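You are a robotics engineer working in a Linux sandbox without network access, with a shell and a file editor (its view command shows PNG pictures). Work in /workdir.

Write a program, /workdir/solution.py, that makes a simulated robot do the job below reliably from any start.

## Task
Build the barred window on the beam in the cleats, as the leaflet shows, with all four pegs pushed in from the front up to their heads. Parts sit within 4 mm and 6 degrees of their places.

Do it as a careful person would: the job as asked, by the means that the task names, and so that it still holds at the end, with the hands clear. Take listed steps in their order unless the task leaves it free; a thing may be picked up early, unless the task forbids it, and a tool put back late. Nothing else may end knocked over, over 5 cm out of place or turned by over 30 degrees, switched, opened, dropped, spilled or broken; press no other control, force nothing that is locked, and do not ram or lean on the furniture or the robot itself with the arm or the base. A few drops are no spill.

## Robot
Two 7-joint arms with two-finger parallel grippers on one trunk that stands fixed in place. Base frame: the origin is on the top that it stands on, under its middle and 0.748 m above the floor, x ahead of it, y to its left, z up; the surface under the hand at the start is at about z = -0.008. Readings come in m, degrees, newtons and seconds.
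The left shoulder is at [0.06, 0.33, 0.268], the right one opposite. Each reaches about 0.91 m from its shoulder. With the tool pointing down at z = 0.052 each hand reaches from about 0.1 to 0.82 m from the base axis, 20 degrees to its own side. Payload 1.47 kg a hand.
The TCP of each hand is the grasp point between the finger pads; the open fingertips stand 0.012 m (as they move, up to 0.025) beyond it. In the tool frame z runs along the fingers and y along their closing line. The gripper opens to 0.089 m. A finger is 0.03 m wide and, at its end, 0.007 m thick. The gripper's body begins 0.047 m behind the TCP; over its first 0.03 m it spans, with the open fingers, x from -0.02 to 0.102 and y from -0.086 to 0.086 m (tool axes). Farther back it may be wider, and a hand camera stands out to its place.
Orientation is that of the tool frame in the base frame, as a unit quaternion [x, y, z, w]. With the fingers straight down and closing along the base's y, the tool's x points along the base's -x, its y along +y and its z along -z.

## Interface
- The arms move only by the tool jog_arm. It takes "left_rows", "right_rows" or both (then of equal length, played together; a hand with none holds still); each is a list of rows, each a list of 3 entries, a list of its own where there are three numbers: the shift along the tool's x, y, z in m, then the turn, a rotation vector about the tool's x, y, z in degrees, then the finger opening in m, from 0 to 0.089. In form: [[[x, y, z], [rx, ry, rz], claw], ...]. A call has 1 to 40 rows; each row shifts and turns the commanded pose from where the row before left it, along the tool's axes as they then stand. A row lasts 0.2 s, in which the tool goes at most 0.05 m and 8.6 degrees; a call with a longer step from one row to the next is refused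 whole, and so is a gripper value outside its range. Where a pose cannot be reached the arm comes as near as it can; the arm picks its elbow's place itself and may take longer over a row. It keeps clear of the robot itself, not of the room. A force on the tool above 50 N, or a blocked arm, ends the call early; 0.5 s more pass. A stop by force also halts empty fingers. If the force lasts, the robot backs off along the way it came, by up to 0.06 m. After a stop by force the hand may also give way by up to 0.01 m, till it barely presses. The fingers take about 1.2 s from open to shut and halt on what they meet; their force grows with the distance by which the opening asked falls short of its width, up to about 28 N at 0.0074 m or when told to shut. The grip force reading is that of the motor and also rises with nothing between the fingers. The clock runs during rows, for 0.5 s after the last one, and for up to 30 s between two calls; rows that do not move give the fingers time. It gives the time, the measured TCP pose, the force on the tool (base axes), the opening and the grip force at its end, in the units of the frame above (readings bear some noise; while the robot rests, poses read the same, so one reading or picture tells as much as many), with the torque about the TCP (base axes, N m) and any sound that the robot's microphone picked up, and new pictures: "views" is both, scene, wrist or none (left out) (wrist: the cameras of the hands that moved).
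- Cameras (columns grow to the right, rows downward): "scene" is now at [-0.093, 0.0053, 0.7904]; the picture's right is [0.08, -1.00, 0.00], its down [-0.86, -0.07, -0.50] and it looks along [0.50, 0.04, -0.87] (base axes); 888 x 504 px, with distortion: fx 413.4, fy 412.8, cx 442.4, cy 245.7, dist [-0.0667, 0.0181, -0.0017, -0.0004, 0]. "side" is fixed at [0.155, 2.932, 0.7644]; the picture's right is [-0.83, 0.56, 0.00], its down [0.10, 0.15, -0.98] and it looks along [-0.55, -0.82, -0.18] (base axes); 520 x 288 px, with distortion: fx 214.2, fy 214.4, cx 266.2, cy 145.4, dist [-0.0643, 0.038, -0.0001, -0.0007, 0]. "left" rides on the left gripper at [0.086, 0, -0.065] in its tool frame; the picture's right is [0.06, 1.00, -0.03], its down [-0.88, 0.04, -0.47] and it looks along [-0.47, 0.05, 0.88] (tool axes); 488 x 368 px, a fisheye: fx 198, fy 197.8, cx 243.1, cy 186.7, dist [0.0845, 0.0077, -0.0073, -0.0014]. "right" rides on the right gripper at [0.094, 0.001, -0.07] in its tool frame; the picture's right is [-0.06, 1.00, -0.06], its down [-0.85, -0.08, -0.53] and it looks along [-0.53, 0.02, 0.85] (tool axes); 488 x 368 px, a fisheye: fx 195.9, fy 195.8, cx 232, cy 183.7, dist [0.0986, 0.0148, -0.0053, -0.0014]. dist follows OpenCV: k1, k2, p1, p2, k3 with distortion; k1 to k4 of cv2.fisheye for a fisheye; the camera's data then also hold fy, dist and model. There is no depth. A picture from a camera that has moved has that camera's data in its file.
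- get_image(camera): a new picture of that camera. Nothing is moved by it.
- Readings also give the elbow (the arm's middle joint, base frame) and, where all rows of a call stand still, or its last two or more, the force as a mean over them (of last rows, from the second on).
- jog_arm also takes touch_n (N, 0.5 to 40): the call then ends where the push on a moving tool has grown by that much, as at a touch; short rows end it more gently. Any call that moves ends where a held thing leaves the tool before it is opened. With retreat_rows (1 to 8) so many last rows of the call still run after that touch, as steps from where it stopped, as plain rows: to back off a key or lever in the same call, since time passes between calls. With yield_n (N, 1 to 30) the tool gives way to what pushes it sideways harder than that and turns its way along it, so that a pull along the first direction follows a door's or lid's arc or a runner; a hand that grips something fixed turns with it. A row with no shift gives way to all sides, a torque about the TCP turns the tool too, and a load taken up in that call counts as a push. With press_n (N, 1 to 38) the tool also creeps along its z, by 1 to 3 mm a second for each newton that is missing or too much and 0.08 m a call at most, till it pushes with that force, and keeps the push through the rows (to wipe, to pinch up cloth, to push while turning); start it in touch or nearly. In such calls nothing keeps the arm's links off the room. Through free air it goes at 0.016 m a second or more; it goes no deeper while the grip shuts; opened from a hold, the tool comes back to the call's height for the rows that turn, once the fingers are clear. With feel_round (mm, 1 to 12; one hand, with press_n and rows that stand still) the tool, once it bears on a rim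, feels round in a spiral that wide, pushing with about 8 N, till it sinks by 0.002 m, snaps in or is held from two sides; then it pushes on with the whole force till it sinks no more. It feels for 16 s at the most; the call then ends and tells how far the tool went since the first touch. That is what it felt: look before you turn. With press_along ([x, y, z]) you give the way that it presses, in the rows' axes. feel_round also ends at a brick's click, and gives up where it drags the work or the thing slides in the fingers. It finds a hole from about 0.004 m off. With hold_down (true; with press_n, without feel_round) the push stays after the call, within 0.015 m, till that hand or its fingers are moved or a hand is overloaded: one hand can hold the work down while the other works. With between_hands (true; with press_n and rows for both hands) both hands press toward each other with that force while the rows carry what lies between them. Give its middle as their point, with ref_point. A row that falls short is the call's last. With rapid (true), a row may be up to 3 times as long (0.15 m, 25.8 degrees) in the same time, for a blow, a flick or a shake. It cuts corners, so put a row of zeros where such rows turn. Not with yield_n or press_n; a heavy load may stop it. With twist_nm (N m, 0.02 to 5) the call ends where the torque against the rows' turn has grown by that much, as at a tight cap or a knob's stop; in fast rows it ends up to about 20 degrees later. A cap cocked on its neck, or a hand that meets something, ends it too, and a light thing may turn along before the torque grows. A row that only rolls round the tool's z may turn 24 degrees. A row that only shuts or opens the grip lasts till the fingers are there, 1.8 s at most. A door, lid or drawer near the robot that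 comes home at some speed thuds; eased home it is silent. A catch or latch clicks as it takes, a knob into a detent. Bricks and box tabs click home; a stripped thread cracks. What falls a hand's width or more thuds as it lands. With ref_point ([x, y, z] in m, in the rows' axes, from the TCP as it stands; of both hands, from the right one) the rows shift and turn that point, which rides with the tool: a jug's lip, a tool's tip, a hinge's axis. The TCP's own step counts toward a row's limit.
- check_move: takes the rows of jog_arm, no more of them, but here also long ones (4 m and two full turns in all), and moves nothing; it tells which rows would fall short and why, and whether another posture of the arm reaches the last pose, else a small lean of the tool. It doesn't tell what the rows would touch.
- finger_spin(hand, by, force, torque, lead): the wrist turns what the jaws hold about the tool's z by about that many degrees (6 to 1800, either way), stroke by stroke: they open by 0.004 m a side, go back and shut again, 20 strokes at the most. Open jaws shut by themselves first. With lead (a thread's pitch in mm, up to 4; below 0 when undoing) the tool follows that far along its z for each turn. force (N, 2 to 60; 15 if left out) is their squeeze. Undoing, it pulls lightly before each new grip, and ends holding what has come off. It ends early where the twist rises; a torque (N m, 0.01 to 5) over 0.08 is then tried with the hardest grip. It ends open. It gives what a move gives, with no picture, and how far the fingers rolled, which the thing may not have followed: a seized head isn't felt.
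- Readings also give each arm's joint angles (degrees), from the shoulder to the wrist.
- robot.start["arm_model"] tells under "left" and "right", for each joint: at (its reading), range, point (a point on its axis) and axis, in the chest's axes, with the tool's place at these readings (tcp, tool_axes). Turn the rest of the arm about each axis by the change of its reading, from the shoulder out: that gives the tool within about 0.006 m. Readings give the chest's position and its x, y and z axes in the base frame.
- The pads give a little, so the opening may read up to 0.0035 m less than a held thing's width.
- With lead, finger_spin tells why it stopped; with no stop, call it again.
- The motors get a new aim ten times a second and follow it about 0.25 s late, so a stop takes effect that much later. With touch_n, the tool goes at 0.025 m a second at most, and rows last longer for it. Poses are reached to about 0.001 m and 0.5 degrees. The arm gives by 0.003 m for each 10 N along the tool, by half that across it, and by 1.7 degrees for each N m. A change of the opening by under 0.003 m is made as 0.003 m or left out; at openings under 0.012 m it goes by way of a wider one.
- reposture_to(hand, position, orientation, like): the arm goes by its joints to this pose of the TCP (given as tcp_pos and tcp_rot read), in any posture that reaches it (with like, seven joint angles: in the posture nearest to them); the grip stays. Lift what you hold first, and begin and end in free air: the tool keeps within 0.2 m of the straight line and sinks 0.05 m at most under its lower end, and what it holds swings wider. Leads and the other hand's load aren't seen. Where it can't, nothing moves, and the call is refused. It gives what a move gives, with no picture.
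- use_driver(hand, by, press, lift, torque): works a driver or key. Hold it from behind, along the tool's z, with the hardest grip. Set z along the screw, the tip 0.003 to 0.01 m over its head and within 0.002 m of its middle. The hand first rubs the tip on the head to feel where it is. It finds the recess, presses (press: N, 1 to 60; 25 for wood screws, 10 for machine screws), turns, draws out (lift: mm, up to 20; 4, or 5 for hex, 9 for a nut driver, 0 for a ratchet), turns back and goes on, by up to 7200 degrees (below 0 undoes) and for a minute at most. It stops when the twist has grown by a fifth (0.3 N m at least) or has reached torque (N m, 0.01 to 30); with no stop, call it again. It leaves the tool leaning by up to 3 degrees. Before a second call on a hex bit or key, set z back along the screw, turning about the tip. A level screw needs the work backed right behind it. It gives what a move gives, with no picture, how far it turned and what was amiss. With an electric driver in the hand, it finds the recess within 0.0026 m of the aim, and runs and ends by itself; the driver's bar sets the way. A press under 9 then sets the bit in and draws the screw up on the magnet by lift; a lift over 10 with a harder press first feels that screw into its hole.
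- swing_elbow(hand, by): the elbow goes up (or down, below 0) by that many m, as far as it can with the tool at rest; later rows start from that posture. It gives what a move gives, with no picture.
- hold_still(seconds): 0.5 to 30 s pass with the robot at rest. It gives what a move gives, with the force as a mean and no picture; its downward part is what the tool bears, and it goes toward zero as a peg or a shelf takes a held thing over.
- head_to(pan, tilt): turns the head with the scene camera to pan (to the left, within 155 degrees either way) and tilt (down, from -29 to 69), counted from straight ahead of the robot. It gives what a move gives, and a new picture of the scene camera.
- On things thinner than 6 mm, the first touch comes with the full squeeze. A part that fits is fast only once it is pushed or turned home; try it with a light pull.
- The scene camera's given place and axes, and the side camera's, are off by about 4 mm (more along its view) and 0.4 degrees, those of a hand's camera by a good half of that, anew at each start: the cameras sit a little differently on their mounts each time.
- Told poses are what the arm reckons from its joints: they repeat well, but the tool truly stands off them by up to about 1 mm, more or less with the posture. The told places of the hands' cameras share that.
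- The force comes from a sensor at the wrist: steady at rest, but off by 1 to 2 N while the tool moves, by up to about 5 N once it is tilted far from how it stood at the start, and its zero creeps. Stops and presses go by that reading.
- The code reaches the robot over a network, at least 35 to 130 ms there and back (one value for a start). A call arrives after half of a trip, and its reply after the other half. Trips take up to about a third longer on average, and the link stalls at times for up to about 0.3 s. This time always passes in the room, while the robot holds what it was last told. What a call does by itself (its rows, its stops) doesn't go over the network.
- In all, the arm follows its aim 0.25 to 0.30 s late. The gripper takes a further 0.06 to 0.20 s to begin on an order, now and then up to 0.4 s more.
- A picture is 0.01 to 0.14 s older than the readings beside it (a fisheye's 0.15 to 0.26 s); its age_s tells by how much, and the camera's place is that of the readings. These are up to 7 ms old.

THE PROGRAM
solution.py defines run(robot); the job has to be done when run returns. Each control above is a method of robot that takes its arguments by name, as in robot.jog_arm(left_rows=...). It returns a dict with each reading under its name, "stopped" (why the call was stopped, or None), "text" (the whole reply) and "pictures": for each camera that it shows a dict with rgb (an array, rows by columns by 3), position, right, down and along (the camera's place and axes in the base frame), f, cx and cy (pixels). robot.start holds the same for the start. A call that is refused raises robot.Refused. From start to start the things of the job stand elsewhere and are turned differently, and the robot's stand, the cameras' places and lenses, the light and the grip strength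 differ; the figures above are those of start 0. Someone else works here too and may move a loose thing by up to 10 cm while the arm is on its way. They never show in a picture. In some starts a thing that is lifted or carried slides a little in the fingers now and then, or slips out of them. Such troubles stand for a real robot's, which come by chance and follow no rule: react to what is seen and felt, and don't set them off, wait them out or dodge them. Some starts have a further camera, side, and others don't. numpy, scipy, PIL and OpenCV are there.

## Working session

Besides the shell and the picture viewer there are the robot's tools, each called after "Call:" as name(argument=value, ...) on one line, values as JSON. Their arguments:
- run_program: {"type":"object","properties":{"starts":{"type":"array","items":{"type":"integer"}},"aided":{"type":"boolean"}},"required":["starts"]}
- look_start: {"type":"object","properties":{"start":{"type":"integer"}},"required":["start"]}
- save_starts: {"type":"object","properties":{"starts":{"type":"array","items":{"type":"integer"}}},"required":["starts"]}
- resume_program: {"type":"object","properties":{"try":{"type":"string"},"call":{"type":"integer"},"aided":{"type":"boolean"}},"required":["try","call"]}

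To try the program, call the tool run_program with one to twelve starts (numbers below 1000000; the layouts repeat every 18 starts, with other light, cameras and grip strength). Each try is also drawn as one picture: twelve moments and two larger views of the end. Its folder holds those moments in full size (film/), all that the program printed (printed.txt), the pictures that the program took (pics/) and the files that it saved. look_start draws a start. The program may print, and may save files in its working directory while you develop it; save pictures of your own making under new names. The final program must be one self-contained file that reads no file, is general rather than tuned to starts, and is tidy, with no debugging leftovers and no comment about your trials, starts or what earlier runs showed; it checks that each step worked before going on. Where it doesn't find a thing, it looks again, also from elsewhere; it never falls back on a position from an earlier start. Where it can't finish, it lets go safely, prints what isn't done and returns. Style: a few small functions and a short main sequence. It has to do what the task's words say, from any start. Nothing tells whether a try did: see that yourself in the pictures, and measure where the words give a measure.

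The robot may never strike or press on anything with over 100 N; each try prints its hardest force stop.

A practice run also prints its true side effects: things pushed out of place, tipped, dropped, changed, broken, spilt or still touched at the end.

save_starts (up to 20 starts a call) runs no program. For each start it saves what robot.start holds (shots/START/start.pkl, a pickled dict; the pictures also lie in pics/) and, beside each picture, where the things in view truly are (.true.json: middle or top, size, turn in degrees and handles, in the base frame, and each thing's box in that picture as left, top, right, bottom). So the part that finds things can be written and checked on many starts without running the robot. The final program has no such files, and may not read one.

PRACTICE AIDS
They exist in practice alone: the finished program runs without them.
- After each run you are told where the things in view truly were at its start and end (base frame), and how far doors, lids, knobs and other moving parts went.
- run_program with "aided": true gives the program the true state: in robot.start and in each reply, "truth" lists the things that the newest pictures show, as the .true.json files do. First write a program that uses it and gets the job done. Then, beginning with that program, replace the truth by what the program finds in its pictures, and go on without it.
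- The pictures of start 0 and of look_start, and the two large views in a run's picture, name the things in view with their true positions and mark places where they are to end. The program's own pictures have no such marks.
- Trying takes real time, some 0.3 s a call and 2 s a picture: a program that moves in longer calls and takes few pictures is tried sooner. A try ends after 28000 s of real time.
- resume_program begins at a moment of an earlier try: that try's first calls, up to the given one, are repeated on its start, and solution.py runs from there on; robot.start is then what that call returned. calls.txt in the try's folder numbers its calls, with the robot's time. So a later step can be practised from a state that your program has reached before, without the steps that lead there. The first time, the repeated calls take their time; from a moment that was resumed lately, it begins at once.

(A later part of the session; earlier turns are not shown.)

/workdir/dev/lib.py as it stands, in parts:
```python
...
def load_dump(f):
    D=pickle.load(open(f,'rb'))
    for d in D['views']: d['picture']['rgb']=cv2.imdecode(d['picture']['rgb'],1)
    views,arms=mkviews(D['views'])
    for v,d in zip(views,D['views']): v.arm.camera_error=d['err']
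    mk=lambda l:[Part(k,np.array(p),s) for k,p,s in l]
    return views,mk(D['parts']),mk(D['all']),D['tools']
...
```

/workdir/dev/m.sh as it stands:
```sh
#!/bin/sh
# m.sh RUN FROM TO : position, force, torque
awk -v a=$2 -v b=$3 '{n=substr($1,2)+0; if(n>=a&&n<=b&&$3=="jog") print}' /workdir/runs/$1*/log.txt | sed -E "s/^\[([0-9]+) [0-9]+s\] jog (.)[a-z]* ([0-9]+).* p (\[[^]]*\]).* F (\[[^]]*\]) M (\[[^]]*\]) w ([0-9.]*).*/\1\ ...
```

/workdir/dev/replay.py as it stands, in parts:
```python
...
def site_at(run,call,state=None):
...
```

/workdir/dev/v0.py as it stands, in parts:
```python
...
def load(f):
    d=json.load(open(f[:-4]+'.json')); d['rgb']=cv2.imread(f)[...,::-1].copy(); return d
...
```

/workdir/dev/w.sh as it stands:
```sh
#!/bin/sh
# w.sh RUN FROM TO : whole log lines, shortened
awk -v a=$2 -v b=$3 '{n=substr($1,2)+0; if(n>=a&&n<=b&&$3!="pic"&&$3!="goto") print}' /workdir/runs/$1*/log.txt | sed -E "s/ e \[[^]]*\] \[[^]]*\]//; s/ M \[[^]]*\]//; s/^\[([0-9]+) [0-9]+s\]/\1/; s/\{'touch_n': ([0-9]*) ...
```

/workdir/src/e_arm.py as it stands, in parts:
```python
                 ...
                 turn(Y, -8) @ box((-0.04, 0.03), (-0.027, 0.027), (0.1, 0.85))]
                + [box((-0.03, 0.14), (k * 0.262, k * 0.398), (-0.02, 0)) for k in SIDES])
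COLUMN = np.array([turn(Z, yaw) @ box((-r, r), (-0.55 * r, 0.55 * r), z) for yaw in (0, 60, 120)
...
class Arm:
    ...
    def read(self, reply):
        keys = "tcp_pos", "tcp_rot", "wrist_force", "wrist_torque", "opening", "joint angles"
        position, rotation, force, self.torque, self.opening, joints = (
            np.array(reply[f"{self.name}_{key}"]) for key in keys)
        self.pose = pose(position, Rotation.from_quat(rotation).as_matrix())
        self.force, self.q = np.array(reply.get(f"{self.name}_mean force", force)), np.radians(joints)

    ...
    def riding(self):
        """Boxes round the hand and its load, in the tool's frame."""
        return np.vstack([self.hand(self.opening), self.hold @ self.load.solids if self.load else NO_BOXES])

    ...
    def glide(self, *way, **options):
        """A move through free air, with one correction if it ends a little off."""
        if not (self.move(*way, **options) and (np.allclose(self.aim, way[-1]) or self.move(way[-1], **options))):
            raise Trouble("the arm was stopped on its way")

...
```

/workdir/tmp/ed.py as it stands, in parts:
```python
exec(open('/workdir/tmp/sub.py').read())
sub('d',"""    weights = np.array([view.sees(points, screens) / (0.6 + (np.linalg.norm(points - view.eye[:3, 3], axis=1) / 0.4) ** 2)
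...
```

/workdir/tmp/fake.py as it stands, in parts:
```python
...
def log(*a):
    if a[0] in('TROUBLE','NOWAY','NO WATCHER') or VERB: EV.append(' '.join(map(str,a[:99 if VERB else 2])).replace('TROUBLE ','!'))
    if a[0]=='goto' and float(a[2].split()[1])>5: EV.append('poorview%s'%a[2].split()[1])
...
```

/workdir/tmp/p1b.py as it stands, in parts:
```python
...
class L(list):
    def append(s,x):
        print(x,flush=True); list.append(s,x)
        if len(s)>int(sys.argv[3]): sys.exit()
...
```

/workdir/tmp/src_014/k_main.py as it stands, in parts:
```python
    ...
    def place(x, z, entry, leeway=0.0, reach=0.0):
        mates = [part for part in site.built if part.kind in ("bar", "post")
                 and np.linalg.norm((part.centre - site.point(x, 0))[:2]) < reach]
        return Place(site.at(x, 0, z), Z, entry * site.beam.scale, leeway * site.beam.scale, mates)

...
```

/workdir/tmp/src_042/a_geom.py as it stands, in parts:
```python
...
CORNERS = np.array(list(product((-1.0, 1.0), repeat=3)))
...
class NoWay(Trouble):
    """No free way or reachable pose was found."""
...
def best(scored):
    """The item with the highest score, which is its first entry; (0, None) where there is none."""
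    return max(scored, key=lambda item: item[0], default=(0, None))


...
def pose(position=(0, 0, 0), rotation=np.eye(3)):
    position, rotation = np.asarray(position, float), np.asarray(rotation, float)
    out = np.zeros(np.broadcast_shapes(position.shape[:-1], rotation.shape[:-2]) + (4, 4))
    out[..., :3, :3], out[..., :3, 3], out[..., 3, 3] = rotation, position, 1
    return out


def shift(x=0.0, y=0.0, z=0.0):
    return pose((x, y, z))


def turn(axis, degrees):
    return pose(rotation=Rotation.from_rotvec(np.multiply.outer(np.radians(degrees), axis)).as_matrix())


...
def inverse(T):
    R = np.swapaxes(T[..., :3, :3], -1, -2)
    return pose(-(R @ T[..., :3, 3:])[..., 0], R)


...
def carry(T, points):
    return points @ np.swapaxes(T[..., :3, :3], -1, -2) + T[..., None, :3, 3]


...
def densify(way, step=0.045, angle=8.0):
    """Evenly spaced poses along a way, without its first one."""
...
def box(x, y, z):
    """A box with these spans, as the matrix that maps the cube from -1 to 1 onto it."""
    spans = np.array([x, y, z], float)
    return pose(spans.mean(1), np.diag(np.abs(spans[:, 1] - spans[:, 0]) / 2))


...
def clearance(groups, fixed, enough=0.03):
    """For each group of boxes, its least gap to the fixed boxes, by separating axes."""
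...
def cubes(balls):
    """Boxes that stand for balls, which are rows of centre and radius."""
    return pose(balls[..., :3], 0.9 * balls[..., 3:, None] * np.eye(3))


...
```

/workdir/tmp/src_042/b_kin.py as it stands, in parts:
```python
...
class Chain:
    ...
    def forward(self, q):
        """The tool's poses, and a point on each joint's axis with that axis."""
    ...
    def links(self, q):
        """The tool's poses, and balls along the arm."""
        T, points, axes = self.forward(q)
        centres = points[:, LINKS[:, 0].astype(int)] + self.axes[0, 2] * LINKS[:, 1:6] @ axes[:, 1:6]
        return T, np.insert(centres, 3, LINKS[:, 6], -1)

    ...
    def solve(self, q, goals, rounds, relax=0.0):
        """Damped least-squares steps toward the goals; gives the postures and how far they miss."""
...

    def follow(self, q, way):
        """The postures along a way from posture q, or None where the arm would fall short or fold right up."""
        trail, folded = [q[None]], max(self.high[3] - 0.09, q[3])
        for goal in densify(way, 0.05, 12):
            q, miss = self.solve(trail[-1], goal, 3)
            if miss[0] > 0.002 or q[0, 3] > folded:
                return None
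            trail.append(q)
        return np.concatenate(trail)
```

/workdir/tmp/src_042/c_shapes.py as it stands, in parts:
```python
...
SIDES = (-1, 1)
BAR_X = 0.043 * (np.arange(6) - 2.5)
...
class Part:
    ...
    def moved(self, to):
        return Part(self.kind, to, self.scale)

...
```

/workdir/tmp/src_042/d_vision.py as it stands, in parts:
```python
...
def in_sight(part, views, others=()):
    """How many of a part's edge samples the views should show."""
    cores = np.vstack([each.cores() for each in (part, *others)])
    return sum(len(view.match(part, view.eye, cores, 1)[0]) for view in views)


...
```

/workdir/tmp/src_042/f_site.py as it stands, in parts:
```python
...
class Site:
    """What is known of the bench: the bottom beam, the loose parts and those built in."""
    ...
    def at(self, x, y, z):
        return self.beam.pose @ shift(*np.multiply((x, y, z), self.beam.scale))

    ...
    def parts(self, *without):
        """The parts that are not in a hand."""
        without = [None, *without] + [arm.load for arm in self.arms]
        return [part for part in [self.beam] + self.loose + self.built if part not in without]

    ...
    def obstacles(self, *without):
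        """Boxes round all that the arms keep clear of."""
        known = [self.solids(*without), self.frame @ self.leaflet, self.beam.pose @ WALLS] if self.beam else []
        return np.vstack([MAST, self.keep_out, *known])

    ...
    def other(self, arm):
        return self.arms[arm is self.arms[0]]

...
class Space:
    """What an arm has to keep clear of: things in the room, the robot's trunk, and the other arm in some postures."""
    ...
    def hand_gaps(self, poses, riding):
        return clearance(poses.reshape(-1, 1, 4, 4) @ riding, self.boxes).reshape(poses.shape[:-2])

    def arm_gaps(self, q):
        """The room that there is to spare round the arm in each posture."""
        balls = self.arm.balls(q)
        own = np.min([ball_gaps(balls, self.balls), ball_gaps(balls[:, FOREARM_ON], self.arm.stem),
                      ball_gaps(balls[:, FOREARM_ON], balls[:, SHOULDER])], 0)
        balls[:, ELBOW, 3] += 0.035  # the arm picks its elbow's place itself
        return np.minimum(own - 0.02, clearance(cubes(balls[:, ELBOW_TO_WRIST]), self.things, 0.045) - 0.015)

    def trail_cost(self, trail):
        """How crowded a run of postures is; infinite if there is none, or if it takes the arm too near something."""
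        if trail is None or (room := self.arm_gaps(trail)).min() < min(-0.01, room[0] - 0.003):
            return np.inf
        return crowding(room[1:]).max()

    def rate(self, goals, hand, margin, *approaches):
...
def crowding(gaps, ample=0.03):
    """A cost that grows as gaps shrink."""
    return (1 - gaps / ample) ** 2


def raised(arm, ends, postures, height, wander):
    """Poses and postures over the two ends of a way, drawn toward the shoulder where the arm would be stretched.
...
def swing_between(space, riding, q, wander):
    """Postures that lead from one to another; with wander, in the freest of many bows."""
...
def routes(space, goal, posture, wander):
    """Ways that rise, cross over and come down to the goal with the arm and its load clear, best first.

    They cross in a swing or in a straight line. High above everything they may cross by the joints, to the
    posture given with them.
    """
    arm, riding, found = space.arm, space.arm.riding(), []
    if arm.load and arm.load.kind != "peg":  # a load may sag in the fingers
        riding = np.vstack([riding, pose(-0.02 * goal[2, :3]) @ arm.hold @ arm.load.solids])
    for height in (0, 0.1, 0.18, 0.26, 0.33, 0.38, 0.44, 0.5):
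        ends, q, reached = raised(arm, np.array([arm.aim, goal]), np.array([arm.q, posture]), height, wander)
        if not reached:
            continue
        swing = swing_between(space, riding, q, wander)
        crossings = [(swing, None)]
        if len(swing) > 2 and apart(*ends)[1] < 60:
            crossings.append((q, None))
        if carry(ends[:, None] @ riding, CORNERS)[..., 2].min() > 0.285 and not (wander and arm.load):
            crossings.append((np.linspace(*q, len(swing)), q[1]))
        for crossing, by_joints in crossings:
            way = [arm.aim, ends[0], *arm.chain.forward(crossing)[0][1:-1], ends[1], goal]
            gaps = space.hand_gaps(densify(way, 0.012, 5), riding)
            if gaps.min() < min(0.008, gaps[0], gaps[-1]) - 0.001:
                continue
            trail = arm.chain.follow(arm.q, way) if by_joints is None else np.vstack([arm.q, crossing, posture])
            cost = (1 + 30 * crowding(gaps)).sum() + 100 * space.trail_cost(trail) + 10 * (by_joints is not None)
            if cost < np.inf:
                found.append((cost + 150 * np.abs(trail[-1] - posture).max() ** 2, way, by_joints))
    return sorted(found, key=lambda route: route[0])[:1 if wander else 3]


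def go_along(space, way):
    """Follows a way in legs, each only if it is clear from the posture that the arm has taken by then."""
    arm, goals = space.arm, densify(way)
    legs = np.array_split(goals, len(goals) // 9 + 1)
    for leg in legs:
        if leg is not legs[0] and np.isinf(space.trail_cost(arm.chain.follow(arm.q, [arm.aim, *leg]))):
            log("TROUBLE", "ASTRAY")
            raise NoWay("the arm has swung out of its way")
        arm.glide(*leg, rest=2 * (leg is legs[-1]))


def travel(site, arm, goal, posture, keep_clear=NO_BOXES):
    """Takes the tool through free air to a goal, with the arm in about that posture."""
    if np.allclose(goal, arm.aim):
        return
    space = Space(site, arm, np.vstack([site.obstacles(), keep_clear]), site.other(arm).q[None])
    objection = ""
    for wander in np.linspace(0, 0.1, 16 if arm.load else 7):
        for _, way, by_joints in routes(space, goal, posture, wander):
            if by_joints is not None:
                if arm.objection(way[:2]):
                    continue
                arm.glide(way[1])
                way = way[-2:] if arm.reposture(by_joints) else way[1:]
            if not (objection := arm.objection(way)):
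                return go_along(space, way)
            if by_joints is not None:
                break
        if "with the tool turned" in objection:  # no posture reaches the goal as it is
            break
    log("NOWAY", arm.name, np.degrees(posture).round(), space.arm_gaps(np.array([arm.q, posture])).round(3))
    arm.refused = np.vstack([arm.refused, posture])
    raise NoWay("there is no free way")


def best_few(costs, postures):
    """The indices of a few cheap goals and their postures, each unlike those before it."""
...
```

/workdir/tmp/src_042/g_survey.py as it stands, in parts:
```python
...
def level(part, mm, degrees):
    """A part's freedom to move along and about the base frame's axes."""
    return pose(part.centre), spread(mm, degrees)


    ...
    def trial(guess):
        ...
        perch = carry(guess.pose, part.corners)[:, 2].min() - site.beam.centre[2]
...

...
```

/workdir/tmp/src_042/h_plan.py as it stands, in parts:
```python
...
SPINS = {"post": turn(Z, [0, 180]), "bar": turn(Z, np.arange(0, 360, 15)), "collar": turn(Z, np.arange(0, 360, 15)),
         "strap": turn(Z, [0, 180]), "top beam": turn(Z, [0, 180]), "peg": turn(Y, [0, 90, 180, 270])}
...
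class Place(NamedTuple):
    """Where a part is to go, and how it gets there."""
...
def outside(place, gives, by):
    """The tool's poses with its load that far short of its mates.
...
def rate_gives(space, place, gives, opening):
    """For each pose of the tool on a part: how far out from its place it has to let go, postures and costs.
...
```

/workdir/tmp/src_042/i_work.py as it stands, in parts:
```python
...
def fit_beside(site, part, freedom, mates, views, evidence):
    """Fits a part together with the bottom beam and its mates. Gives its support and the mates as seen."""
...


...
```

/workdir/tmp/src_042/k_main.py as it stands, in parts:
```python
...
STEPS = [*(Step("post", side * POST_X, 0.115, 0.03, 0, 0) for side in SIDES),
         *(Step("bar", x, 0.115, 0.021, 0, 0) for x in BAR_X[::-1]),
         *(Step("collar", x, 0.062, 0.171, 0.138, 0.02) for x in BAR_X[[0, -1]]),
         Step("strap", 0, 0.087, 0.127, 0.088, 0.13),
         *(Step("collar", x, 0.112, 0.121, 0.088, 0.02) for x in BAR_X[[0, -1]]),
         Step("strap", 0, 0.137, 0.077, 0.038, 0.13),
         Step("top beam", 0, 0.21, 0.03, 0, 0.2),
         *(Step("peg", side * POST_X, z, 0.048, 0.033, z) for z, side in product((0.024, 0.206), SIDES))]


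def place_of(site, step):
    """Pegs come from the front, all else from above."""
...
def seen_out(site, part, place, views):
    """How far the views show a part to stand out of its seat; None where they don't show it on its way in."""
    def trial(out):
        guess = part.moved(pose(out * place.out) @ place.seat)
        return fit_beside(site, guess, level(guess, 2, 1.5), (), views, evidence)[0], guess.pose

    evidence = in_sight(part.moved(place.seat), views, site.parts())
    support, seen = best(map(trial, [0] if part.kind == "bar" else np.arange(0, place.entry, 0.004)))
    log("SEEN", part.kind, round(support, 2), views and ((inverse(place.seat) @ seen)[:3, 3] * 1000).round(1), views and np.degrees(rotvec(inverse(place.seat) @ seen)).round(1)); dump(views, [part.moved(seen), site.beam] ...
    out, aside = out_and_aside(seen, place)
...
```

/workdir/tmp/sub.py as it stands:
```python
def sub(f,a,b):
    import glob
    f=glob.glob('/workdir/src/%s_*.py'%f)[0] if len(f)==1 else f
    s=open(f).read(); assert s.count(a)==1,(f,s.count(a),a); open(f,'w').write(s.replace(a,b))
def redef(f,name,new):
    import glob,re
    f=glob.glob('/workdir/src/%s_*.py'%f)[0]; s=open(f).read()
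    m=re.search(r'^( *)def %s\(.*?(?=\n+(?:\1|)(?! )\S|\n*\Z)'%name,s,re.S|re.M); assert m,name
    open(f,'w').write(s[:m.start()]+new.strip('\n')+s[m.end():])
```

```bash
cd /workdir && grep -E "^\[129[67] .*check" runs/042_start130/log.txt | cut -c1-420; dev/w.sh 042_start130 1277 1290 150 | grep " l "; cat > tmp/k3.py <<'E'
exec(open('/workdir/dev/replay.py').read())
np.set_printoptions(precision=3,suppress=True,linewidth=200)
site=site_at('042_start130',939); arm=site.arms[0]; place=place_of(site,STEPS[15])
part=min([p for p in site.loose if p.kind=='peg'],key=lambda p:np.linalg.norm(p.centre-arm.pose[:3,3]))
arm.load=part; arm.hold=inverse(shift(z=-0.033)@arm.pose)@part.pose
gives=SPINS['peg']@inverse(arm.hold)
_,postures,costs=rate_gives(Space(site,arm,site.obstacles()),place,gives,arm.opening); print(costs.ravel())
i,j=best_few(costs,postures)[0]; goal=outside(place,gives[i],place.hover); posture=postures[i,j]; print(np.degrees(posture).round())
space=Space(site,arm,site.obstacles(),site.other(arm).q[None]); riding=arm.riding()
for wander in (0,0.03,0.06):
  for height in (0.1,0.26,0.33,0.38,0.44,0.5):
    ends,q,reached=raised(arm,np.array([arm.aim,goal]),np.array([arm.q,posture]),height,wander)
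    swing=swing_between(space,riding,q,wander)
    out=[]
    for crossing,bj in ((swing,None),(np.linspace(*q,len(swing)),q[1])):
        way=[arm.aim,ends[0],*arm.chain.forward(crossing)[0][1:-1],ends[1],goal]
        gaps=space.hand_gaps(densify(way,0.012,5),riding)
        trail=arm.chain.follow(arm.q,way) if bj is None else np.vstack([arm.q,crossing,posture])
        out.append('gap %.3f(%d/%d) arm %s'%(gaps.min(),gaps.argmin(),len(gaps),None if trail is None else space.arm_gaps(trail).min().round(3)))
    print(wander,height,reached,np.degrees(q[0]).round(),out,'low %.3f'%carry(ends[:,None]@riding,CORNERS)[...,2].min())
E
python tmp/k3.py
```

```text
[1296 2115s] check right ['right hand would fall short: row 6, 7, 8 (row 6: the arm would meet the other arm; short by 0.04 m and 20.0 degrees; no clear posture reaches the last pose from here; it does with the tool turned by [15.0, -2.0, 0.0] degrees about the base axes)']
[1297 2115s] check right ['right hand would fall short: row 10, 11 (row 10: the arm would meet the other arm; short by 0.02 m and 3.0 degrees; no clear posture reaches the last pose from here; it does with the tool turned by [15.0, -2.0, 0.0] degrees about the base axes)']
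1279 jog l 5 p [-36.7 -100.9 328.6] t65 F [2.4 . 1.7] w .0 q [-17 -24 0 155 -123 -88 44]
1281 jog l 9 p [-259.9 112.2 354.8] t63 F [1.3 .8 1.5] w .0 q [-30 -18 -9 140 -106 -54 28]
1282 jog l 9 p [-603.5 93.2 421.4] t70 F [.1 1.3 1.6] w .0 q [-40 -10 -14 127 -73 -18 0]
1283 jog l 8 p [-792.8 -167.9 450.3] t64 F [-.4 .6 1.8] w .0 q [-26 -7 -46 114 -61 14 -11]
1284 jog l 8 p [-782.9 -479.9 418.9] t43 F [-.1 -.1 1.5] w .0 q [-40 8 -58 97 -21 42 -39]
1285 jog l 10 p [-605.6 -616.3 365.5] t0 F [.4 .4 1.5] w .0 q [-78 21 -56 76 17 92 -71]
[ inf  inf 1.78 7.26  inf  inf  inf  inf]
[ -27.    3.    1.  158.   47.   64. -163.]
0 0.1 True [  92.  -74. -118.  175.  -99.   19.  -23.] ['gap -0.047(20/49) arm None', 'gap -0.047(20/49) arm 0.016'] low 0.067
0 0.26 True [  94. -112.  -68.  173.  -64.   60.   -9.] ['gap -0.025(30/69) arm None', 'gap -0.025(30/69) arm 0.016'] low 0.227
0 0.33 True [ 106. -105.  -49.  164.  -52.   61.   -3.] ['gap 0.003(64/77) arm None', 'gap 0.003(64/77) arm 0.016'] low 0.297
0 0.38 True [111. -99. -40. 157. -46.  62.  -1.] ['gap 0.003(73/86) arm None', 'gap 0.003(73/86) arm 0.016'] low 0.347
0 0.44 True [116. -92. -32. 147. -40.  64.   1.] ['gap 0.003(82/95) arm None', 'gap 0.003(82/95) arm 0.016'] low 0.407
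0 0.5 True [119. -83. -28. 137. -35.  67.   1.] ['gap 0.003(91/104) arm None', 'gap 0.003(91/104) arm 0.016'] low 0.467
0.03 0.1 True [  93.  -79. -117.  175. -105.   22.  -16.] ['gap -0.013(25/55) arm None', 'gap -0.050(24/57) arm 0.002'] low 0.059
0.03 0.26 True [  86. -113.  -70.  178.  -62.   60.  -13.] ['gap 0.006(68/86) arm None', 'gap -0.018(23/70) arm 0.016'] low 0.215
0.03 0.33 True [ 101. -110.  -46.  167.  -47.   64.   -5.] ['gap 0.004(67/77) arm None', 'gap 0.004(67/77) arm 0.016'] low 0.279
0.03 0.38 True [  78. -107.  -35.  158.  -16.   75.  -28.] ['gap 0.001(59/77) arm None', 'gap 0.001(58/76) arm 0.016'] low 0.342
0.03 0.44 True [113. -95. -31. 148. -38.  68.  -1.] ['gap 0.002(95/102) arm None', 'gap 0.002(93/100) arm 0.016'] low 0.396
0.03 0.5 True [ 98. -88. -23. 130. -16.  81. -16.] ['gap 0.008(111/112) arm None', 'gap 0.008(105/106) arm 0.016'] low 0.488
0.06 0.1 True [  71.  -81. -104.  177.  -66.   34.  -50.] ['gap -0.056(16/186) arm None', 'gap -0.037(18/41) arm 0.016'] low 0.034
0.06 0.26 True [  84. -113.  -73.  173.  -59.   62.  -20.] ['gap -0.002(14/80) arm None', 'gap -0.024(23/67) arm 0.016'] low 0.212
0.06 0.33 True [  80. -108.  -42.  161.  -24.   73.  -28.] ['gap 0.008(89/90) arm None', 'gap 0.008(78/79) arm 0.016'] low 0.270
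0.06 0.38 True [  76. -107.  -42.  159.  -20.   75.  -32.] ['gap 0.004(93/111) arm None', 'gap 0.004(51/69) arm 0.016'] low 0.312
0.06 0.44 True [101. -97. -25. 149. -24.  70.  -9.] ['gap -0.012(81/97) arm None', 'gap -0.012(77/93) arm 0.016'] low 0.412
0.06 0.5 True [114. -78. -37. 143. -36.  54.  -5.] ['gap 0.004(11/129) arm None', 'gap 0.004(11/119) arm 0.016'] low 0.420
```

```bash
cd /workdir && cat > tmp/k4.py <<'E'
exec(open('/workdir/dev/replay.py').read())
np.set_printoptions(precision=3,suppress=True,linewidth=200)
for run,a,b in [('042_start134',1215,1217),('042_start135',991,995),('042_start135',993,995),('036_start107',1214,1215),('036_start112',1315,1316),('036_start116',1084,1085),('036_start117',874,875)]:
    s0,s1=site_at(run,a),site_at(run,b); k=int(np.abs(s0.arms[1].q-s1.arms[1].q).max()>0.01)
    arm=s0.arms[k]; space=Space(s0,arm,s0.obstacles(),s0.other(arm).q[None])
    t=arm.chain.follow(arm.q,[arm.pose,s1.arms[k].pose])
    b=arm.chain.links(s1.arms[k].q[None])[1][0]; G=np.array([clearance(cubes(x[None])[None],s0.obstacles(),0.2)[0] for x in b])
    print(run,np.degrees(s1.arms[k].q).round(),None if t is None else (np.degrees(t[-1]).round(),space.arm_gaps(t)),'true room',space.arm_gaps(s1.arms[k].q[None]),'ball',G.argmin(),G.min().round(3))
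E
python tmp/k4.py; cat tmp/fake.py | head -70; dev/m.sh 042_start133 $(grep -B400 -m1 "SEEN collar" runs/042_start133/log.txt | grep "sight collar" | tail -1 | sed -E 's/\[([0-9]+).*/\1/') 99999 | head -52 | awk 'NR<14||NR%3==0' | cut -c1-50
```

```text
042_start134 [ -15.   -6.   -5.  167. -116.  -65.   19.] (array([ -16.,   -6.,   -4.,  167., -116.,  -65.,   19.]), array([ 0.03 ,  0.03 ,  0.025, -0.007])) true room [-0.006] ball 17 0.009
042_start135 [-91. -51. 159. 107.  -7. -31.  25.] (array([-99., -49., 171., 107.,   4., -31.,   8.]), array([ 0.03 ,  0.021,  0.028,  0.03 ,  0.03 ,  0.021,  0.002,  0.006,  0.009,  0.001, -0.003])) true room [-0.024] ball 17 -0.009
042_start135 [-91. -51. 159. 107.  -7. -31.  25.] (array([-99., -49., 172., 107.,   4., -31.,   7.]), array([ 0.018,  0.008,  0.017,  0.004,  0.   , -0.003])) true room [-0.024] ball 17 -0.009
036_start107 [ 146.  -78.  -74.  156.  -29.  101. -108.] (array([ 147.,  -80.,  -74.,  156.,  -30.,  102., -107.]), array([ 0.03 ,  0.024,  0.02 ,  0.017,  0.009, -0.001, -0.005, -0.008, -0.019, -0.03 , -0.042])) true room [-0.033] ball 10 0.013
036_start112 [  27.   72.   91.   89.  -50.  140. -151.] (array([  28.,   59.,   80.,   91.,  -44.,  131., -160.]), array([0.03 , 0.03 , 0.03 , 0.03 , 0.03 , 0.03 , 0.03 , 0.009])) true room [-0.014] ball 10 0.033
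036_start116 [  12.  -68.  -17.  114.   -4.  114. -155.] (array([   3.,  -65.,  -17.,  114.,   -0.,  114., -163.]), array([-0.002, -0.014, -0.022])) true room [-0.06] ball 17 -0.018
036_start117 [-163.  -78.   90.  133.  -93.  -62.  166.] (array([-163.,  -79.,   90.,  133.,  -93.,  -63.,  166.]), array([-0.02 , -0.029])) true room [-0.025] ball 8 0.021
# a kinematic stand-in for the robot
exec(open('/workdir/dev/replay.py').read())
LAY={i:'021_start%d'%(36+i) for i in range(11)}; LAY.update({11:'025_start11',12:'014_start30',13:'014_start31',**{i:'025_start%d'%i for i in range(16,18)},14:'028_start50',15:'028_start51',4:'028_start58'})
EV=[]
def log(*a):
    if a[0] in('TROUBLE','NOWAY','NO WATCHER') or VERB: EV.append(' '.join(map(str,a[:99 if VERB else 2])).replace('TROUBLE ','!'))
    if a[0]=='goto' and float(a[2].split()[1])>5: EV.append('poorview%s'%a[2].split()[1])
VERB=0
def ok(arm,trail):
    sp=Space(SITE,arm,MAST,SITE.other(arm).q[None]); sp.things=MAST[:1]; g=sp.arm_gaps(trail); return g.min()>min(-0.002,g[0]-0.001)
def true_follow(ch,q,way):
    t=[q[None]]
    for g in densify(way,0.05,12):
        q,miss=ch.solve(t[-1],g,5)
        if miss[0]>0.002: return None
        t.append(q)
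    return np.concatenate(t)
def _move(arm,*way,**k):
    t=true_follow(arm.chain,arm.q,[arm.aim,*way])
    if t is None or not ok(arm,t): EV.append('STOP'); return False
    arm.q=arm.chain.solve(t[-1:],way[-1],4)[0][0]; arm.aim=arm.pose=way[-1]; return True
def _would(arm,way):
    t=true_follow(arm.chain,arm.q,[arm.aim,*way]); r=t is not None and ok(arm,t)
    if not r: EV.append('x')
    return "" if r else "no"
def _rep(arm,q):
    if not ok(arm,np.linspace(arm.q,q,20)): EV.append('r'); return False
    arm.q=q; arm.aim=arm.pose=arm.chain.forward(q[None])[0][0]; return True
def _grip(arm,o): arm.opening=o if o or not (arm.load or getattr(arm,'taking',0)) else arm.width
def _push(arm,by,f,t=0): arm.move(pose(by*(1 if arm.load else 0.3))@arm.aim); arm.pushed=True
Arm.move,Arm.objection,Arm.reposture,Arm.grip,Arm.push=_move,_would,_rep,_grip,_push
Site.view=lambda s,a:None
confirm=lambda *a,**k:0.8
sight_in=lambda site,arm,place:place.seat
follow_board=lambda *a:None
_take,_press=take,press_home
def take(site,p):
    EV.append('%s%.1f(%.0f,%.0f%s)%s'%(p.arm.name[0].upper(),p.cost,lean(-(p.part.pose@p.take)[:3,2]),lean(-(p.place.seat@p.give)[:3,2]),',g%.1f'%p.grip.penalty if p.grip.penalty>1 else '','' if p.place.entry else 'stop'))
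    p.arm.width=p.grip.width; p.arm.taking=1
    try: _take(site,p)
    finally: p.arm.taking=0
def press_home(site,part,place,f): _press(site,part,place,f); part.pose=place.seat
seen_out=lambda site,part,place,views:((part.pose-place.seat)[:3,3]@place.out if part.kind=='peg' else 0) if np.linalg.norm(np.cross((part.pose-place.seat)[:3,3],place.out))<0.005 else None
def look_for(site,p):
    if p.kind=='peg': p.pose=shift(*p.centre[:2],ground(p.centre,site.frame@FLOORS)+.0076)@turn(Z,np.degrees(np.arctan2(-p.pose[0,1],p.pose[1,1])))
    site.lost.remove(p); site.loose.append(p); site.keep_out=NO_BOXES
save=lambda s:None
feel_length=lambda *a:None
_sd=set_down
def set_down(site,arm,place):
    p=_sd(site,arm,place); p.pose=place.seat; return p
_eh=empty_hands
def empty_hands(site):
    if sum(e[0]=="!" for e in EV)>2: raise TimeoutError
    _eh(site)
def start_site(l,upto=0):
    global SITE
    r=LAY.get(l,l); SITE=site=site_at(r,int(sorted(glob.glob('/workdir/runs/%s/state_*'%r))[0][-8:-4]))
    if r=='025_start11': site.loose.append(Part('post',site.at(.318,.083,.105),site.beam.scale))
    while missing(site,'peg'): site.loose.append(Part('peg',site.at(.045*missing(site,'peg')-.11,-.098,.008),site.beam.scale))
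    for step in STEPS[:upto]:
        p=[p for p in site.loose if p.kind==step.kind][0]; site.loose.remove(p); site.built.append(p.moved(place_of(site,step).seat))
    return site
if __name__=='__main__':
  for l in sys.argv[1:]:
    K0=int(os.environ.get('K',0)); site=start_site(int(l) if l.isdigit() else l,K0); t=time.time(); out='%s n=%d:'%(l,len(site.loose))
    for k,step in enumerate(STEPS[K0:],K0):
        EV.clear()
        try:
            if step.kind=='bar': persist(site,clear_top_beam)
646r [-97.5 3.4 266.3] F[.1 -.4 -.5] M[.06 .03 -.0
647r [-97.2 3.8 256.3] F[. -.3 .4] M[.06 -.01 -.03
648r [-97.5 4.2 256.3] F[.4 -.2 3.3] M[.02 .01 -.0
649r [-98.2 4.3 256.3] F[.4 -.5 5.7] M[.06 -. -.03
650r [-98.2 3.9 256.3] F[.4 -.2 6.1] M[.02 . -.02]
651r [-98.2 4. 256.3] F[.4 -.2 6.2] M[.01 -.01 -.0
652r [-97.6 3.9 256.1] F[.3 -.3 2.4] M[.06 -. -.02
653r [-97.8 3.2 256.] F[.6 -.2 2.4] M[.06 .05 -.03
654r [-98. 4.9 256.] F[. -.3 2.1] M[.06 .03 -.02]
655r [-96.1 3.3 255.9] F[.2 -.2 2.] M[.09 .02 -.02
656r [-99.1 2.8 255.9] F[-.2 -.2 1.8] M[.08 .07 -.
657r [-96.7 5.8 255.8] F[.2 -.3 1.8] M[.05 -. -.01
658r [-96.6 1.3 255.9] F[.1 . 2.1] M[.06 .03 -.02]
660r [-93.7 4.4 254.7] F[.3 -.5 -.3] M[.09 .02 -.0
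663r [-94.7 3.9 246.7] F[.1 -.2 -.3] M[.04 . -.02]
666r [-94.7 4.1 238.] F[-.1 -. -.4] M[.01 -.02 -.0
669r [-95. 3.9 231.8] F[-.2 -.5 2.8] M[-.06 .09 -.
672r [-95.5 3.7 227.4] F[-.2 -.5 2.4] M[-.06 .1 -.
675r [-95.5 3.2 221.] F[-.1 -.7 1.] M[.01 .08 -.02
678r [-95.6 2.6 213.1] F[-.3 -.7 -.3] M[.02 . -.03
681r [-95.8 2.8 205.5] F[-.1 -.3 .] M[.04 -.01 -.0
684r [-96. 2.4 197.2] F[. -.3 -.2] M[.05 .01 -.02]
687r [-95.9 2.3 188.9] F[. -.2 -.3] M[.02 . -.02]
690r [-96.1 2.4 180.3] F[.1 -.2 .] M[.01 .03 -.]
693r [-96.2 2.2 173.1] F[-.2 -.1 .2] M[-.01 -.01 -
696r [-96.2 2.2 167.4] F[.1 -.3 -.4] M[.03 .02 -.0
```

```bash
cd /workdir && python - <<'E'
exec(open('/workdir/tmp/sub.py').read())
sub('f','''    def trail_cost(self, trail):
        """How crowded a run of postures is; infinite if there is none, or if it takes the arm too near something."""
        if trail is None or (room := self.arm_gaps(trail)).min() < min(-0.01, room[0] - 0.003):
            return np.inf
        return crowding(room[1:]).max()
''','''    def trail_cost(self, trail, goal):
        """How crowded a run of postures toward a goal is; infinite if there is none, or if it is needlessly tight."""
        if trail is None:
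            return np.inf
        room = self.arm_gaps(np.vstack([trail, goal]))
        return np.inf if room.min() < min(0.003, room[0] - 0.003, room[-1] - 0.005) else crowding(room[1:]).max()
''')
sub('f','''    arm, riding, found = space.arm, space.arm.riding(), []
    if arm.load and arm.load.kind != "peg":  # a load may sag in the fingers''','''    arm, riding, found = space.arm, space.arm.riding(), []
    if bulky := arm.load and arm.load.kind != "peg":  # it may sag in the fingers''')
sub('f','and not (wander and arm.load):','and not (wander and bulky):')
sub('f','''            trail = arm.chain.follow(arm.q, way) if by_joints is None else np.vstack([arm.q, crossing, posture])
            cost = (1 + 30 * crowding(gaps)).sum() + 100 * space.trail_cost(trail) + 10 * (by_joints is not None)
            if cost < np.inf:
                found.append((cost + 150 * np.abs(trail[-1] - posture).max() ** 2, way, by_joints))''','''            trail = arm.chain.follow(*(([arm.q], way) if by_joints is None else ([arm.q, *crossing], way[-2:])))
            cost = (1 + 30 * crowding(gaps)).sum() + 100 * space.trail_cost(trail, posture)
            if cost < np.inf:
                cost += 150 * np.abs(trail[-1] - posture).max() ** 2 + 10 * (by_joints is not None)
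                found.append((cost, way, by_joints))''')
redef('f','go_along','''def go_along(space, way, posture):
    """Follows a way in legs, each only if it is clear from the posture that the arm has taken by then."""
    arm, goals = space.arm, densify(way)
    legs = np.array_split(goals, len(goals) // 9 + 1)
    for leg in legs:
        if np.isinf(space.trail_cost(arm.chain.follow([arm.q], [arm.aim, *leg]), posture)):
            log("TROUBLE", "ASTRAY")
            raise NoWay("the arm has swung out of its way")
        arm.glide(*leg, rest=2 * (leg is legs[-1]))
''')
sub('f','return go_along(space, way)','return go_along(space, way, posture)')
sub('b','''    def follow(self, q, way):
        """The postures along a way from posture q, or None where the arm would fall short or fold right up."""
        trail, folded = [q[None]], max(self.high[3] - 0.09, q[3])
        for goal in densify(way, 0.05, 12):
            q, miss = self.solve(trail[-1], goal, 3)
            if miss[0] > 0.002 or q[0, 3] > folded:
                return None
            trail.append(q)
        return np.concatenate(trail)''','''    def follow(self, trail, way):
        """Continues a run of postures along a way; None where the arm would fall short or fold right up."""
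        for goal in densify(way, 0.05, 12):
            q, miss = self.solve(trail[-1][None], goal, 3)
            if miss[0] > 0.002 or q[0, 3] > max(self.high[3] - 0.09, trail[0][3]):
                return None
            trail = np.vstack([trail, q])
        return trail''')
sub('e','''                + [box((-0.03, 0.14), (k * 0.262, k * 0.398), (-0.02, 0)) for k in SIDES])''','''                + [box((-0.03, 0.14), (k * 0.262, k * 0.398), (-0.02, 0)) for k in SIDES]     # the arms' plates
                + [box((-0.035, 0.01), (k * 0.3, k * 0.36), (0, 0.04)) for k in SIDES])       # and plugs''')
E
grep -n "follow(" src/*.py; K=15 timeout 560 python tmp/fake.py 4 1 7 8 9 16 17 2>&1 | cut -c1-420
```

```text
src/b_kin.py:87:    def follow(self, trail, way):
src/f_site.py:165:            trail = arm.chain.follow(*(([arm.q], way) if by_joints is None else ([arm.q, *crossing], way[-2:])))
src/f_site.py:178:        if np.isinf(space.trail_cost(arm.chain.follow([arm.q], [arm.aim, *leg]), posture)):
4 n=4: | 15pe L6.8(54,52,g1.9) | 17pe R3.3(1,0) NL | 18pe R2.3(12,12) NR NR 62s
1 n=4: | 15pe L12.9(26,25,g2.2)stop NL !there is no free way R9.2(26,25,g2.2)stop L4.7(52,52,g1.3) NRxxxx NR | 16pe R4.4(52,52,g1.3) !ASTRAY !the arm has swung out of its way R4.5(52,52,g1.3) | 17pe L4.0(14,0) | 18pe R2.1(10,12) NL 95s
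7 n=4: | 16pe R6.1(52,52,g1.3) NR NL NL | 17pe L2.3(13,12) NR | 18pe L4.5(26,25,g2.2) NR NR NRxxx 83s
8 n=4: | 15pe L6.9(50,52,g1.3)~7 NR NR~7 NR~8 NRx NR | 17pe L3.7(14,12) | 18pe R3.2(13,12) NR !there is no free way R3.7(1,0)~9 NR !there is no free way R4.1(12,0) 87s
9 n=4: | 15pe L3.2(11,12)x | 16pe R7.5(19,20)stop R4.3(52,52,g1.3)~6 | 18pe R4.2(15,0) 95s
```

```bash
cd /workdir && rm -rf tmp/src_new; cp -r src tmp/src_new; (SRC=tmp/src_042 K=15 timeout 570 python tmp/fake.py 4 1 7 8 9 16 17 > tmp/f_old.txt 2>&1 &) ; SRC=tmp/src_new K=15 timeout 570 python tmp/fake.py 16 17 042_start130 042_start134 042_start135 042_start123 042_start127 2>&1 | cut -c1-420; echo OLD; cut -c1-420 tmp/f_old.txt
```

```text
16 n=4: | 15pe L4.3(20,20) NR NR NR NR | 16pe R4.3(51,52,g1.3)x NL~7 NL~8 NL | 17pe L4.5(14,0)~8 | 18pe R7.1(53,52,g1.9)stop R1.7(0,0)xxx 135s
17 n=4: | 15pe L4.9(50,52,g1.3) NR NRx NR | 16pe R3.7(13,12) NR NR NR NR | 17pe L4.2(17,12) NR NR NR NR | 18pe R2.6(1,0)x 100s
042_start130 n=4: | 15pe L6.9(54,52,g1.9) NL !there is no free way L7.9(13,12)stop L4.7(52,52,g1.3) | 16pe L2.9(14,12)~5 | 18pe R2.3(12,12) NR NR NR NR 120s
042_start134 n=4: | 15pe L7.4(51,52,g1.3) | 16pe R2.7(21,20) NL | 17pe L3.7(14,12) NR NR NR | 18pe R2.9(12,12) NR !there is no free way R3.4(1,0) 83s
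042_start135 n=4: | 15pe L3.3(12,12) NR NR NR NRxx | 16pe R7.2(20,20)stop R4.0(52,52,g1.3)~6 NL | 18pe R3.7(13,0)xxxx NR 96s
OLD
4 n=4: | 15pe L6.8(54,52,g1.9)xxxx | 16pe L2.8(13,12)~7 | 17pe R3.3(1,0)x NL 65s
1 n=4: | 15pe R9.1(26,25,g2.2)stop~6 NRxx L4.9(52,52,g1.3)~6 NR~5 NR~5 NR~6 NR~5 NR~4 | 16pe R4.4(52,52,g1.3) | 17pe L4.0(14,0) 90s
7 n=4: | 15pe L2.7(18,20) NR | 16pe R6.1(52,52,g1.3)xxx !ASTRAY | 18pe L4.5(26,25,g2.2) NR NR NR NR NR NRx 99s
8 n=4: | 15pe L6.9(50,52,g1.3)x STOP !the fingers missed a peg L6.5(52,52,g1.3)~22 NR | 16pe R2.8(22,20)x | 17pe L3.7(14,12) NR NR NR | 18pe R3.2(13,12) NR !there is no free way R3.7(1,0)~7 NR !there is no free way R4.5(12,0) 96s
9 n=4: | 15pe L3.2(11,12) NR NR NR NR NR NR NRxxxx | 16pe R7.5(19,20)stop R4.6(52,52,g1.3) NL rx NL NL rx NL NL NL NL~12 NL~7 NL | 18pe R4.2(15,0) 114s
```

```bash
cd /workdir && python - <<'E'
exec(open('/workdir/tmp/sub.py').read())
sub('k','''    def trial(out):
        guess = part.moved(pose(out * place.out) @ place.seat)
        return fit_beside(site, guess, level(guess, 2, 1.5), (), views, evidence)[0], guess.pose

    evidence = in_sight(part.moved(place.seat), views, site.parts())
    support, seen = best(map(trial, [0] if part.kind == "bar" else np.arange(0, place.entry, 0.004)))
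''','''    def trial(at):
        guess = part.moved(at)
        return fit_beside(site, guess, level(guess, 2, 1.5), (), views, evidence)[0], guess.pose

    evidence = in_sight(part.moved(place.seat), views, site.parts())
    way_in = pose(np.outer(np.arange(0, place.entry, 0.004), place.out)) @ place.seat
    support, seen = best(map(trial, place.seat @ LEANS if part.kind == "bar" else way_in))
''')
sub('k','''for z, side in product((0.024, 0.206), SIDES))]
''','''for z, side in product((0.024, 0.206), SIDES))]
LEANS = np.array([shift(z=-0.085) @ turn(X, back) @ turn(Y, right) @ shift(z=0.085)  # of a bar in its hole
                  for back, right in product((0, -2, 2), repeat=2)])
''')
E
cat dev/lib.py; sed -n 1,30p dev/show.py
```

```text
import glob,pickle,time,types,sys,os
exec(compile(''.join(open(f).read() for f in sorted(glob.glob(os.environ.get('SRC','/workdir/src')+'/*.py'))),'SRC','exec'))
sys.path.insert(0,'/workdir/dev')
import truth as TR
np.set_printoptions(precision=4,suppress=True,linewidth=200)
def mkviews(dumps,arms=None):
    arms=arms or {n:types.SimpleNamespace(name=n,camera_error=np.zeros(6)) for n in ('left','right')}
    return [View(d['picture'],arms[d['arm']],d['hands']) for d in dumps],arms
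def load_survey(d):
    D=pickle.load(open(d+'/survey.pkl','rb')); far,arms=mkviews(D['views']); close,_=mkviews(D['close'],arms)
    beam=Part('beam',*D['beam'])
    fit([(beam,beam.pose,spread(8,(0,0,2)))],far,reaches=(5,4,3,2),calibrate=True)
    sup=fit([(beam,beam.pose,spread(8,(0,0,2)))],far+close,reaches=(6,4,3,2,1.5,1.5),calibrate=True)
    return far,close,arms,beam,sup[0]
COL={'beam':(0,255,0),'top beam':(0,255,255),'post':(255,255,0),'bar':(0,0,255),'collar':(255,0,255),'strap':(255,128,0),'peg':(0,0,255)}
def overlay(v,parts,k=2,boxes=(),gamma=0.8,label=''):
    im=cv2.resize((255*(v.picture['rgb'][...,::-1]/255.)**gamma).astype(np.uint8),None,fx=k,fy=k,interpolation=cv2.INTER_CUBIC)
    cores=np.vstack([p.cores() for p in parts]) if parts else NO_BOXES
    for p in parts:
        pts=v.match(p,v.eye,cores,1.5)[0]
        for u in v.project(pts)[0]: cv2.circle(im,tuple(np.rint(((u+0.5)*k-0.5)*8).astype(int)),8,COL[p.kind],-1,cv2.LINE_AA,3)
    for b in boxes:
        e=block_edges(np.eye(4))[:,:3]; uv,ins=v.project(carry(b,e))
        for u in uv[ins]: im[int((u[1]+.5)*k),int((u[0]+.5)*k)]=(255,255,255)
    im=cv2.rotate(im,cv2.ROTATE_180); cv2.putText(im,'%s %s %s'%(v.picture.get('n',''),v.arm.name,label),(5,18),0,0.6,(0,255,255),2); return im
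def sheet(ims,cols,out='/workdir/tmp/m.png'):
    ims=list(ims)
    while len(ims)%cols: ims.append(ims[0]*0)
    cv2.imwrite(out,np.vstack([np.hstack(ims[i:i+cols]) for i in range(0,len(ims),cols)]))
def load_dump(f):
    D=pickle.load(open(f,'rb'))
    for d in D['views']: d['picture']['rgb']=cv2.imdecode(d['picture']['rgb'],1)
    views,arms=mkviews(D['views'])
    for v,d in zip(views,D['views']): v.arm.camera_error=d['err']
    mk=lambda l:[Part(k,np.array(p),s) for k,p,s in l]
    return views,mk(D['parts']),mk(D['all']),D['tools']
log=note=dump=logplan=lambda *a,**k:None
# show.py scale cols dumps...
exec(open('/workdir/dev/lib.py').read())
ims=[]
for f in sys.argv[3:]:
    views,parts,allp,tools=load_dump(f)
    ims+=[overlay(v,parts,float(sys.argv[1])) for v in views]
sheet(ims,int(sys.argv[2]))
```

```bash
cd /workdir && cat > tmp/lean.py <<'E'
exec(open('/workdir/dev/replay.py').read())
R=[]
def log(*a):
    if a[0]=='SEEN': R.append((round(float(np.hypot(*a[4][:2])),1),a[2],f[14:],a[3],a[4]))
for f in sorted(glob.glob('/workdir/runs/%s*/c_*.pkl'%sys.argv[1])):
    if pickle.load(open(f,'rb'))['parts'][0][0]!='bar': continue
    views,parts,allp,tools=load_dump(f)
    site=Site.__new__(Site); site.arms=[]; site.beam=allp[0]; site.loose=allp[1:]; site.built=[]
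    x=(inverse(site.beam.pose)@parts[0].pose)[0,3]/site.beam.scale
    place=Place(site.at(BAR_X[np.abs(BAR_X-x).argmin()],0,0.115),Z,0.02)
    seen_out(site,parts[0],place,views)
R.sort(key=lambda r:-r[0]); print(len(R),np.percentile([r[0] for r in R],[50,90]))
for r in R[:7]: print(*r)
E
(python tmp/lean.py 036 > tmp/l36.txt &); python tmp/lean.py 042; sleep 5; cat tmp/l36.txt
```

```text
73 [0.3  1.58]
3.6 0.82 042_start133/c_0617.pkl [ 3.5  1.9 -0.1] [-2.2  2.9 -0. ]
3.5 0.81 042_start125/c_0424.pkl [ 4.2 -3.  -0.3] [1.7 3.1 0. ]
3.2 0.79 042_start125/c_0417.pkl [ 4.9 -1.9 -1.2] [ 1.7  2.7 -0. ]
2.1 0.82 042_start120/c_0466.pkl [-0.3  0.7  0.1] [-1.9 -0.9  0. ]
1.9 0.81 042_start120/c_0420.pkl [ 1.2 -2.3  1.6] [1.6 1.  0. ]
1.8 0.88 042_start118/c_0482.pkl [-1.3  1.4  0. ] [-1.6 -0.9  0. ]
1.6 0.85 042_start123/c_0336.pkl [ 1.2 -1.7  0.5] [1.2 1.  0.1]
74 [0.3 0.9]
2.7 0.79 036_start115/c_0274.pkl [1.6 2.5 1.1] [-2.3  1.4 -0. ]
2.5 0.23 036_start110/c_0253.pkl [-2.   0.3 -0.1] [ 0.4 -2.5  0. ]
2.5 0.84 036_start112/c_0333.pkl [ 1.  -1.9  0.5] [2.4 0.8 0. ]
1.7 0.83 036_start105/c_0542.pkl [-1.2  3.1  0.5] [-1.6 -0.6  0. ]
1.6 0.89 036_start117/c_0213.pkl [ 0.5 -0.2 -0.5] [ 1.   1.2 -0. ]
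1.3 0.92 036_start106/c_0345.pkl [ 0.7 -0.6 -0. ] [ 1.   0.8 -0. ]
0.9 0.77 036_start103/c_0384.pkl [ 0.  -1.4  0.7] [0.9 0.1 0. ]
```

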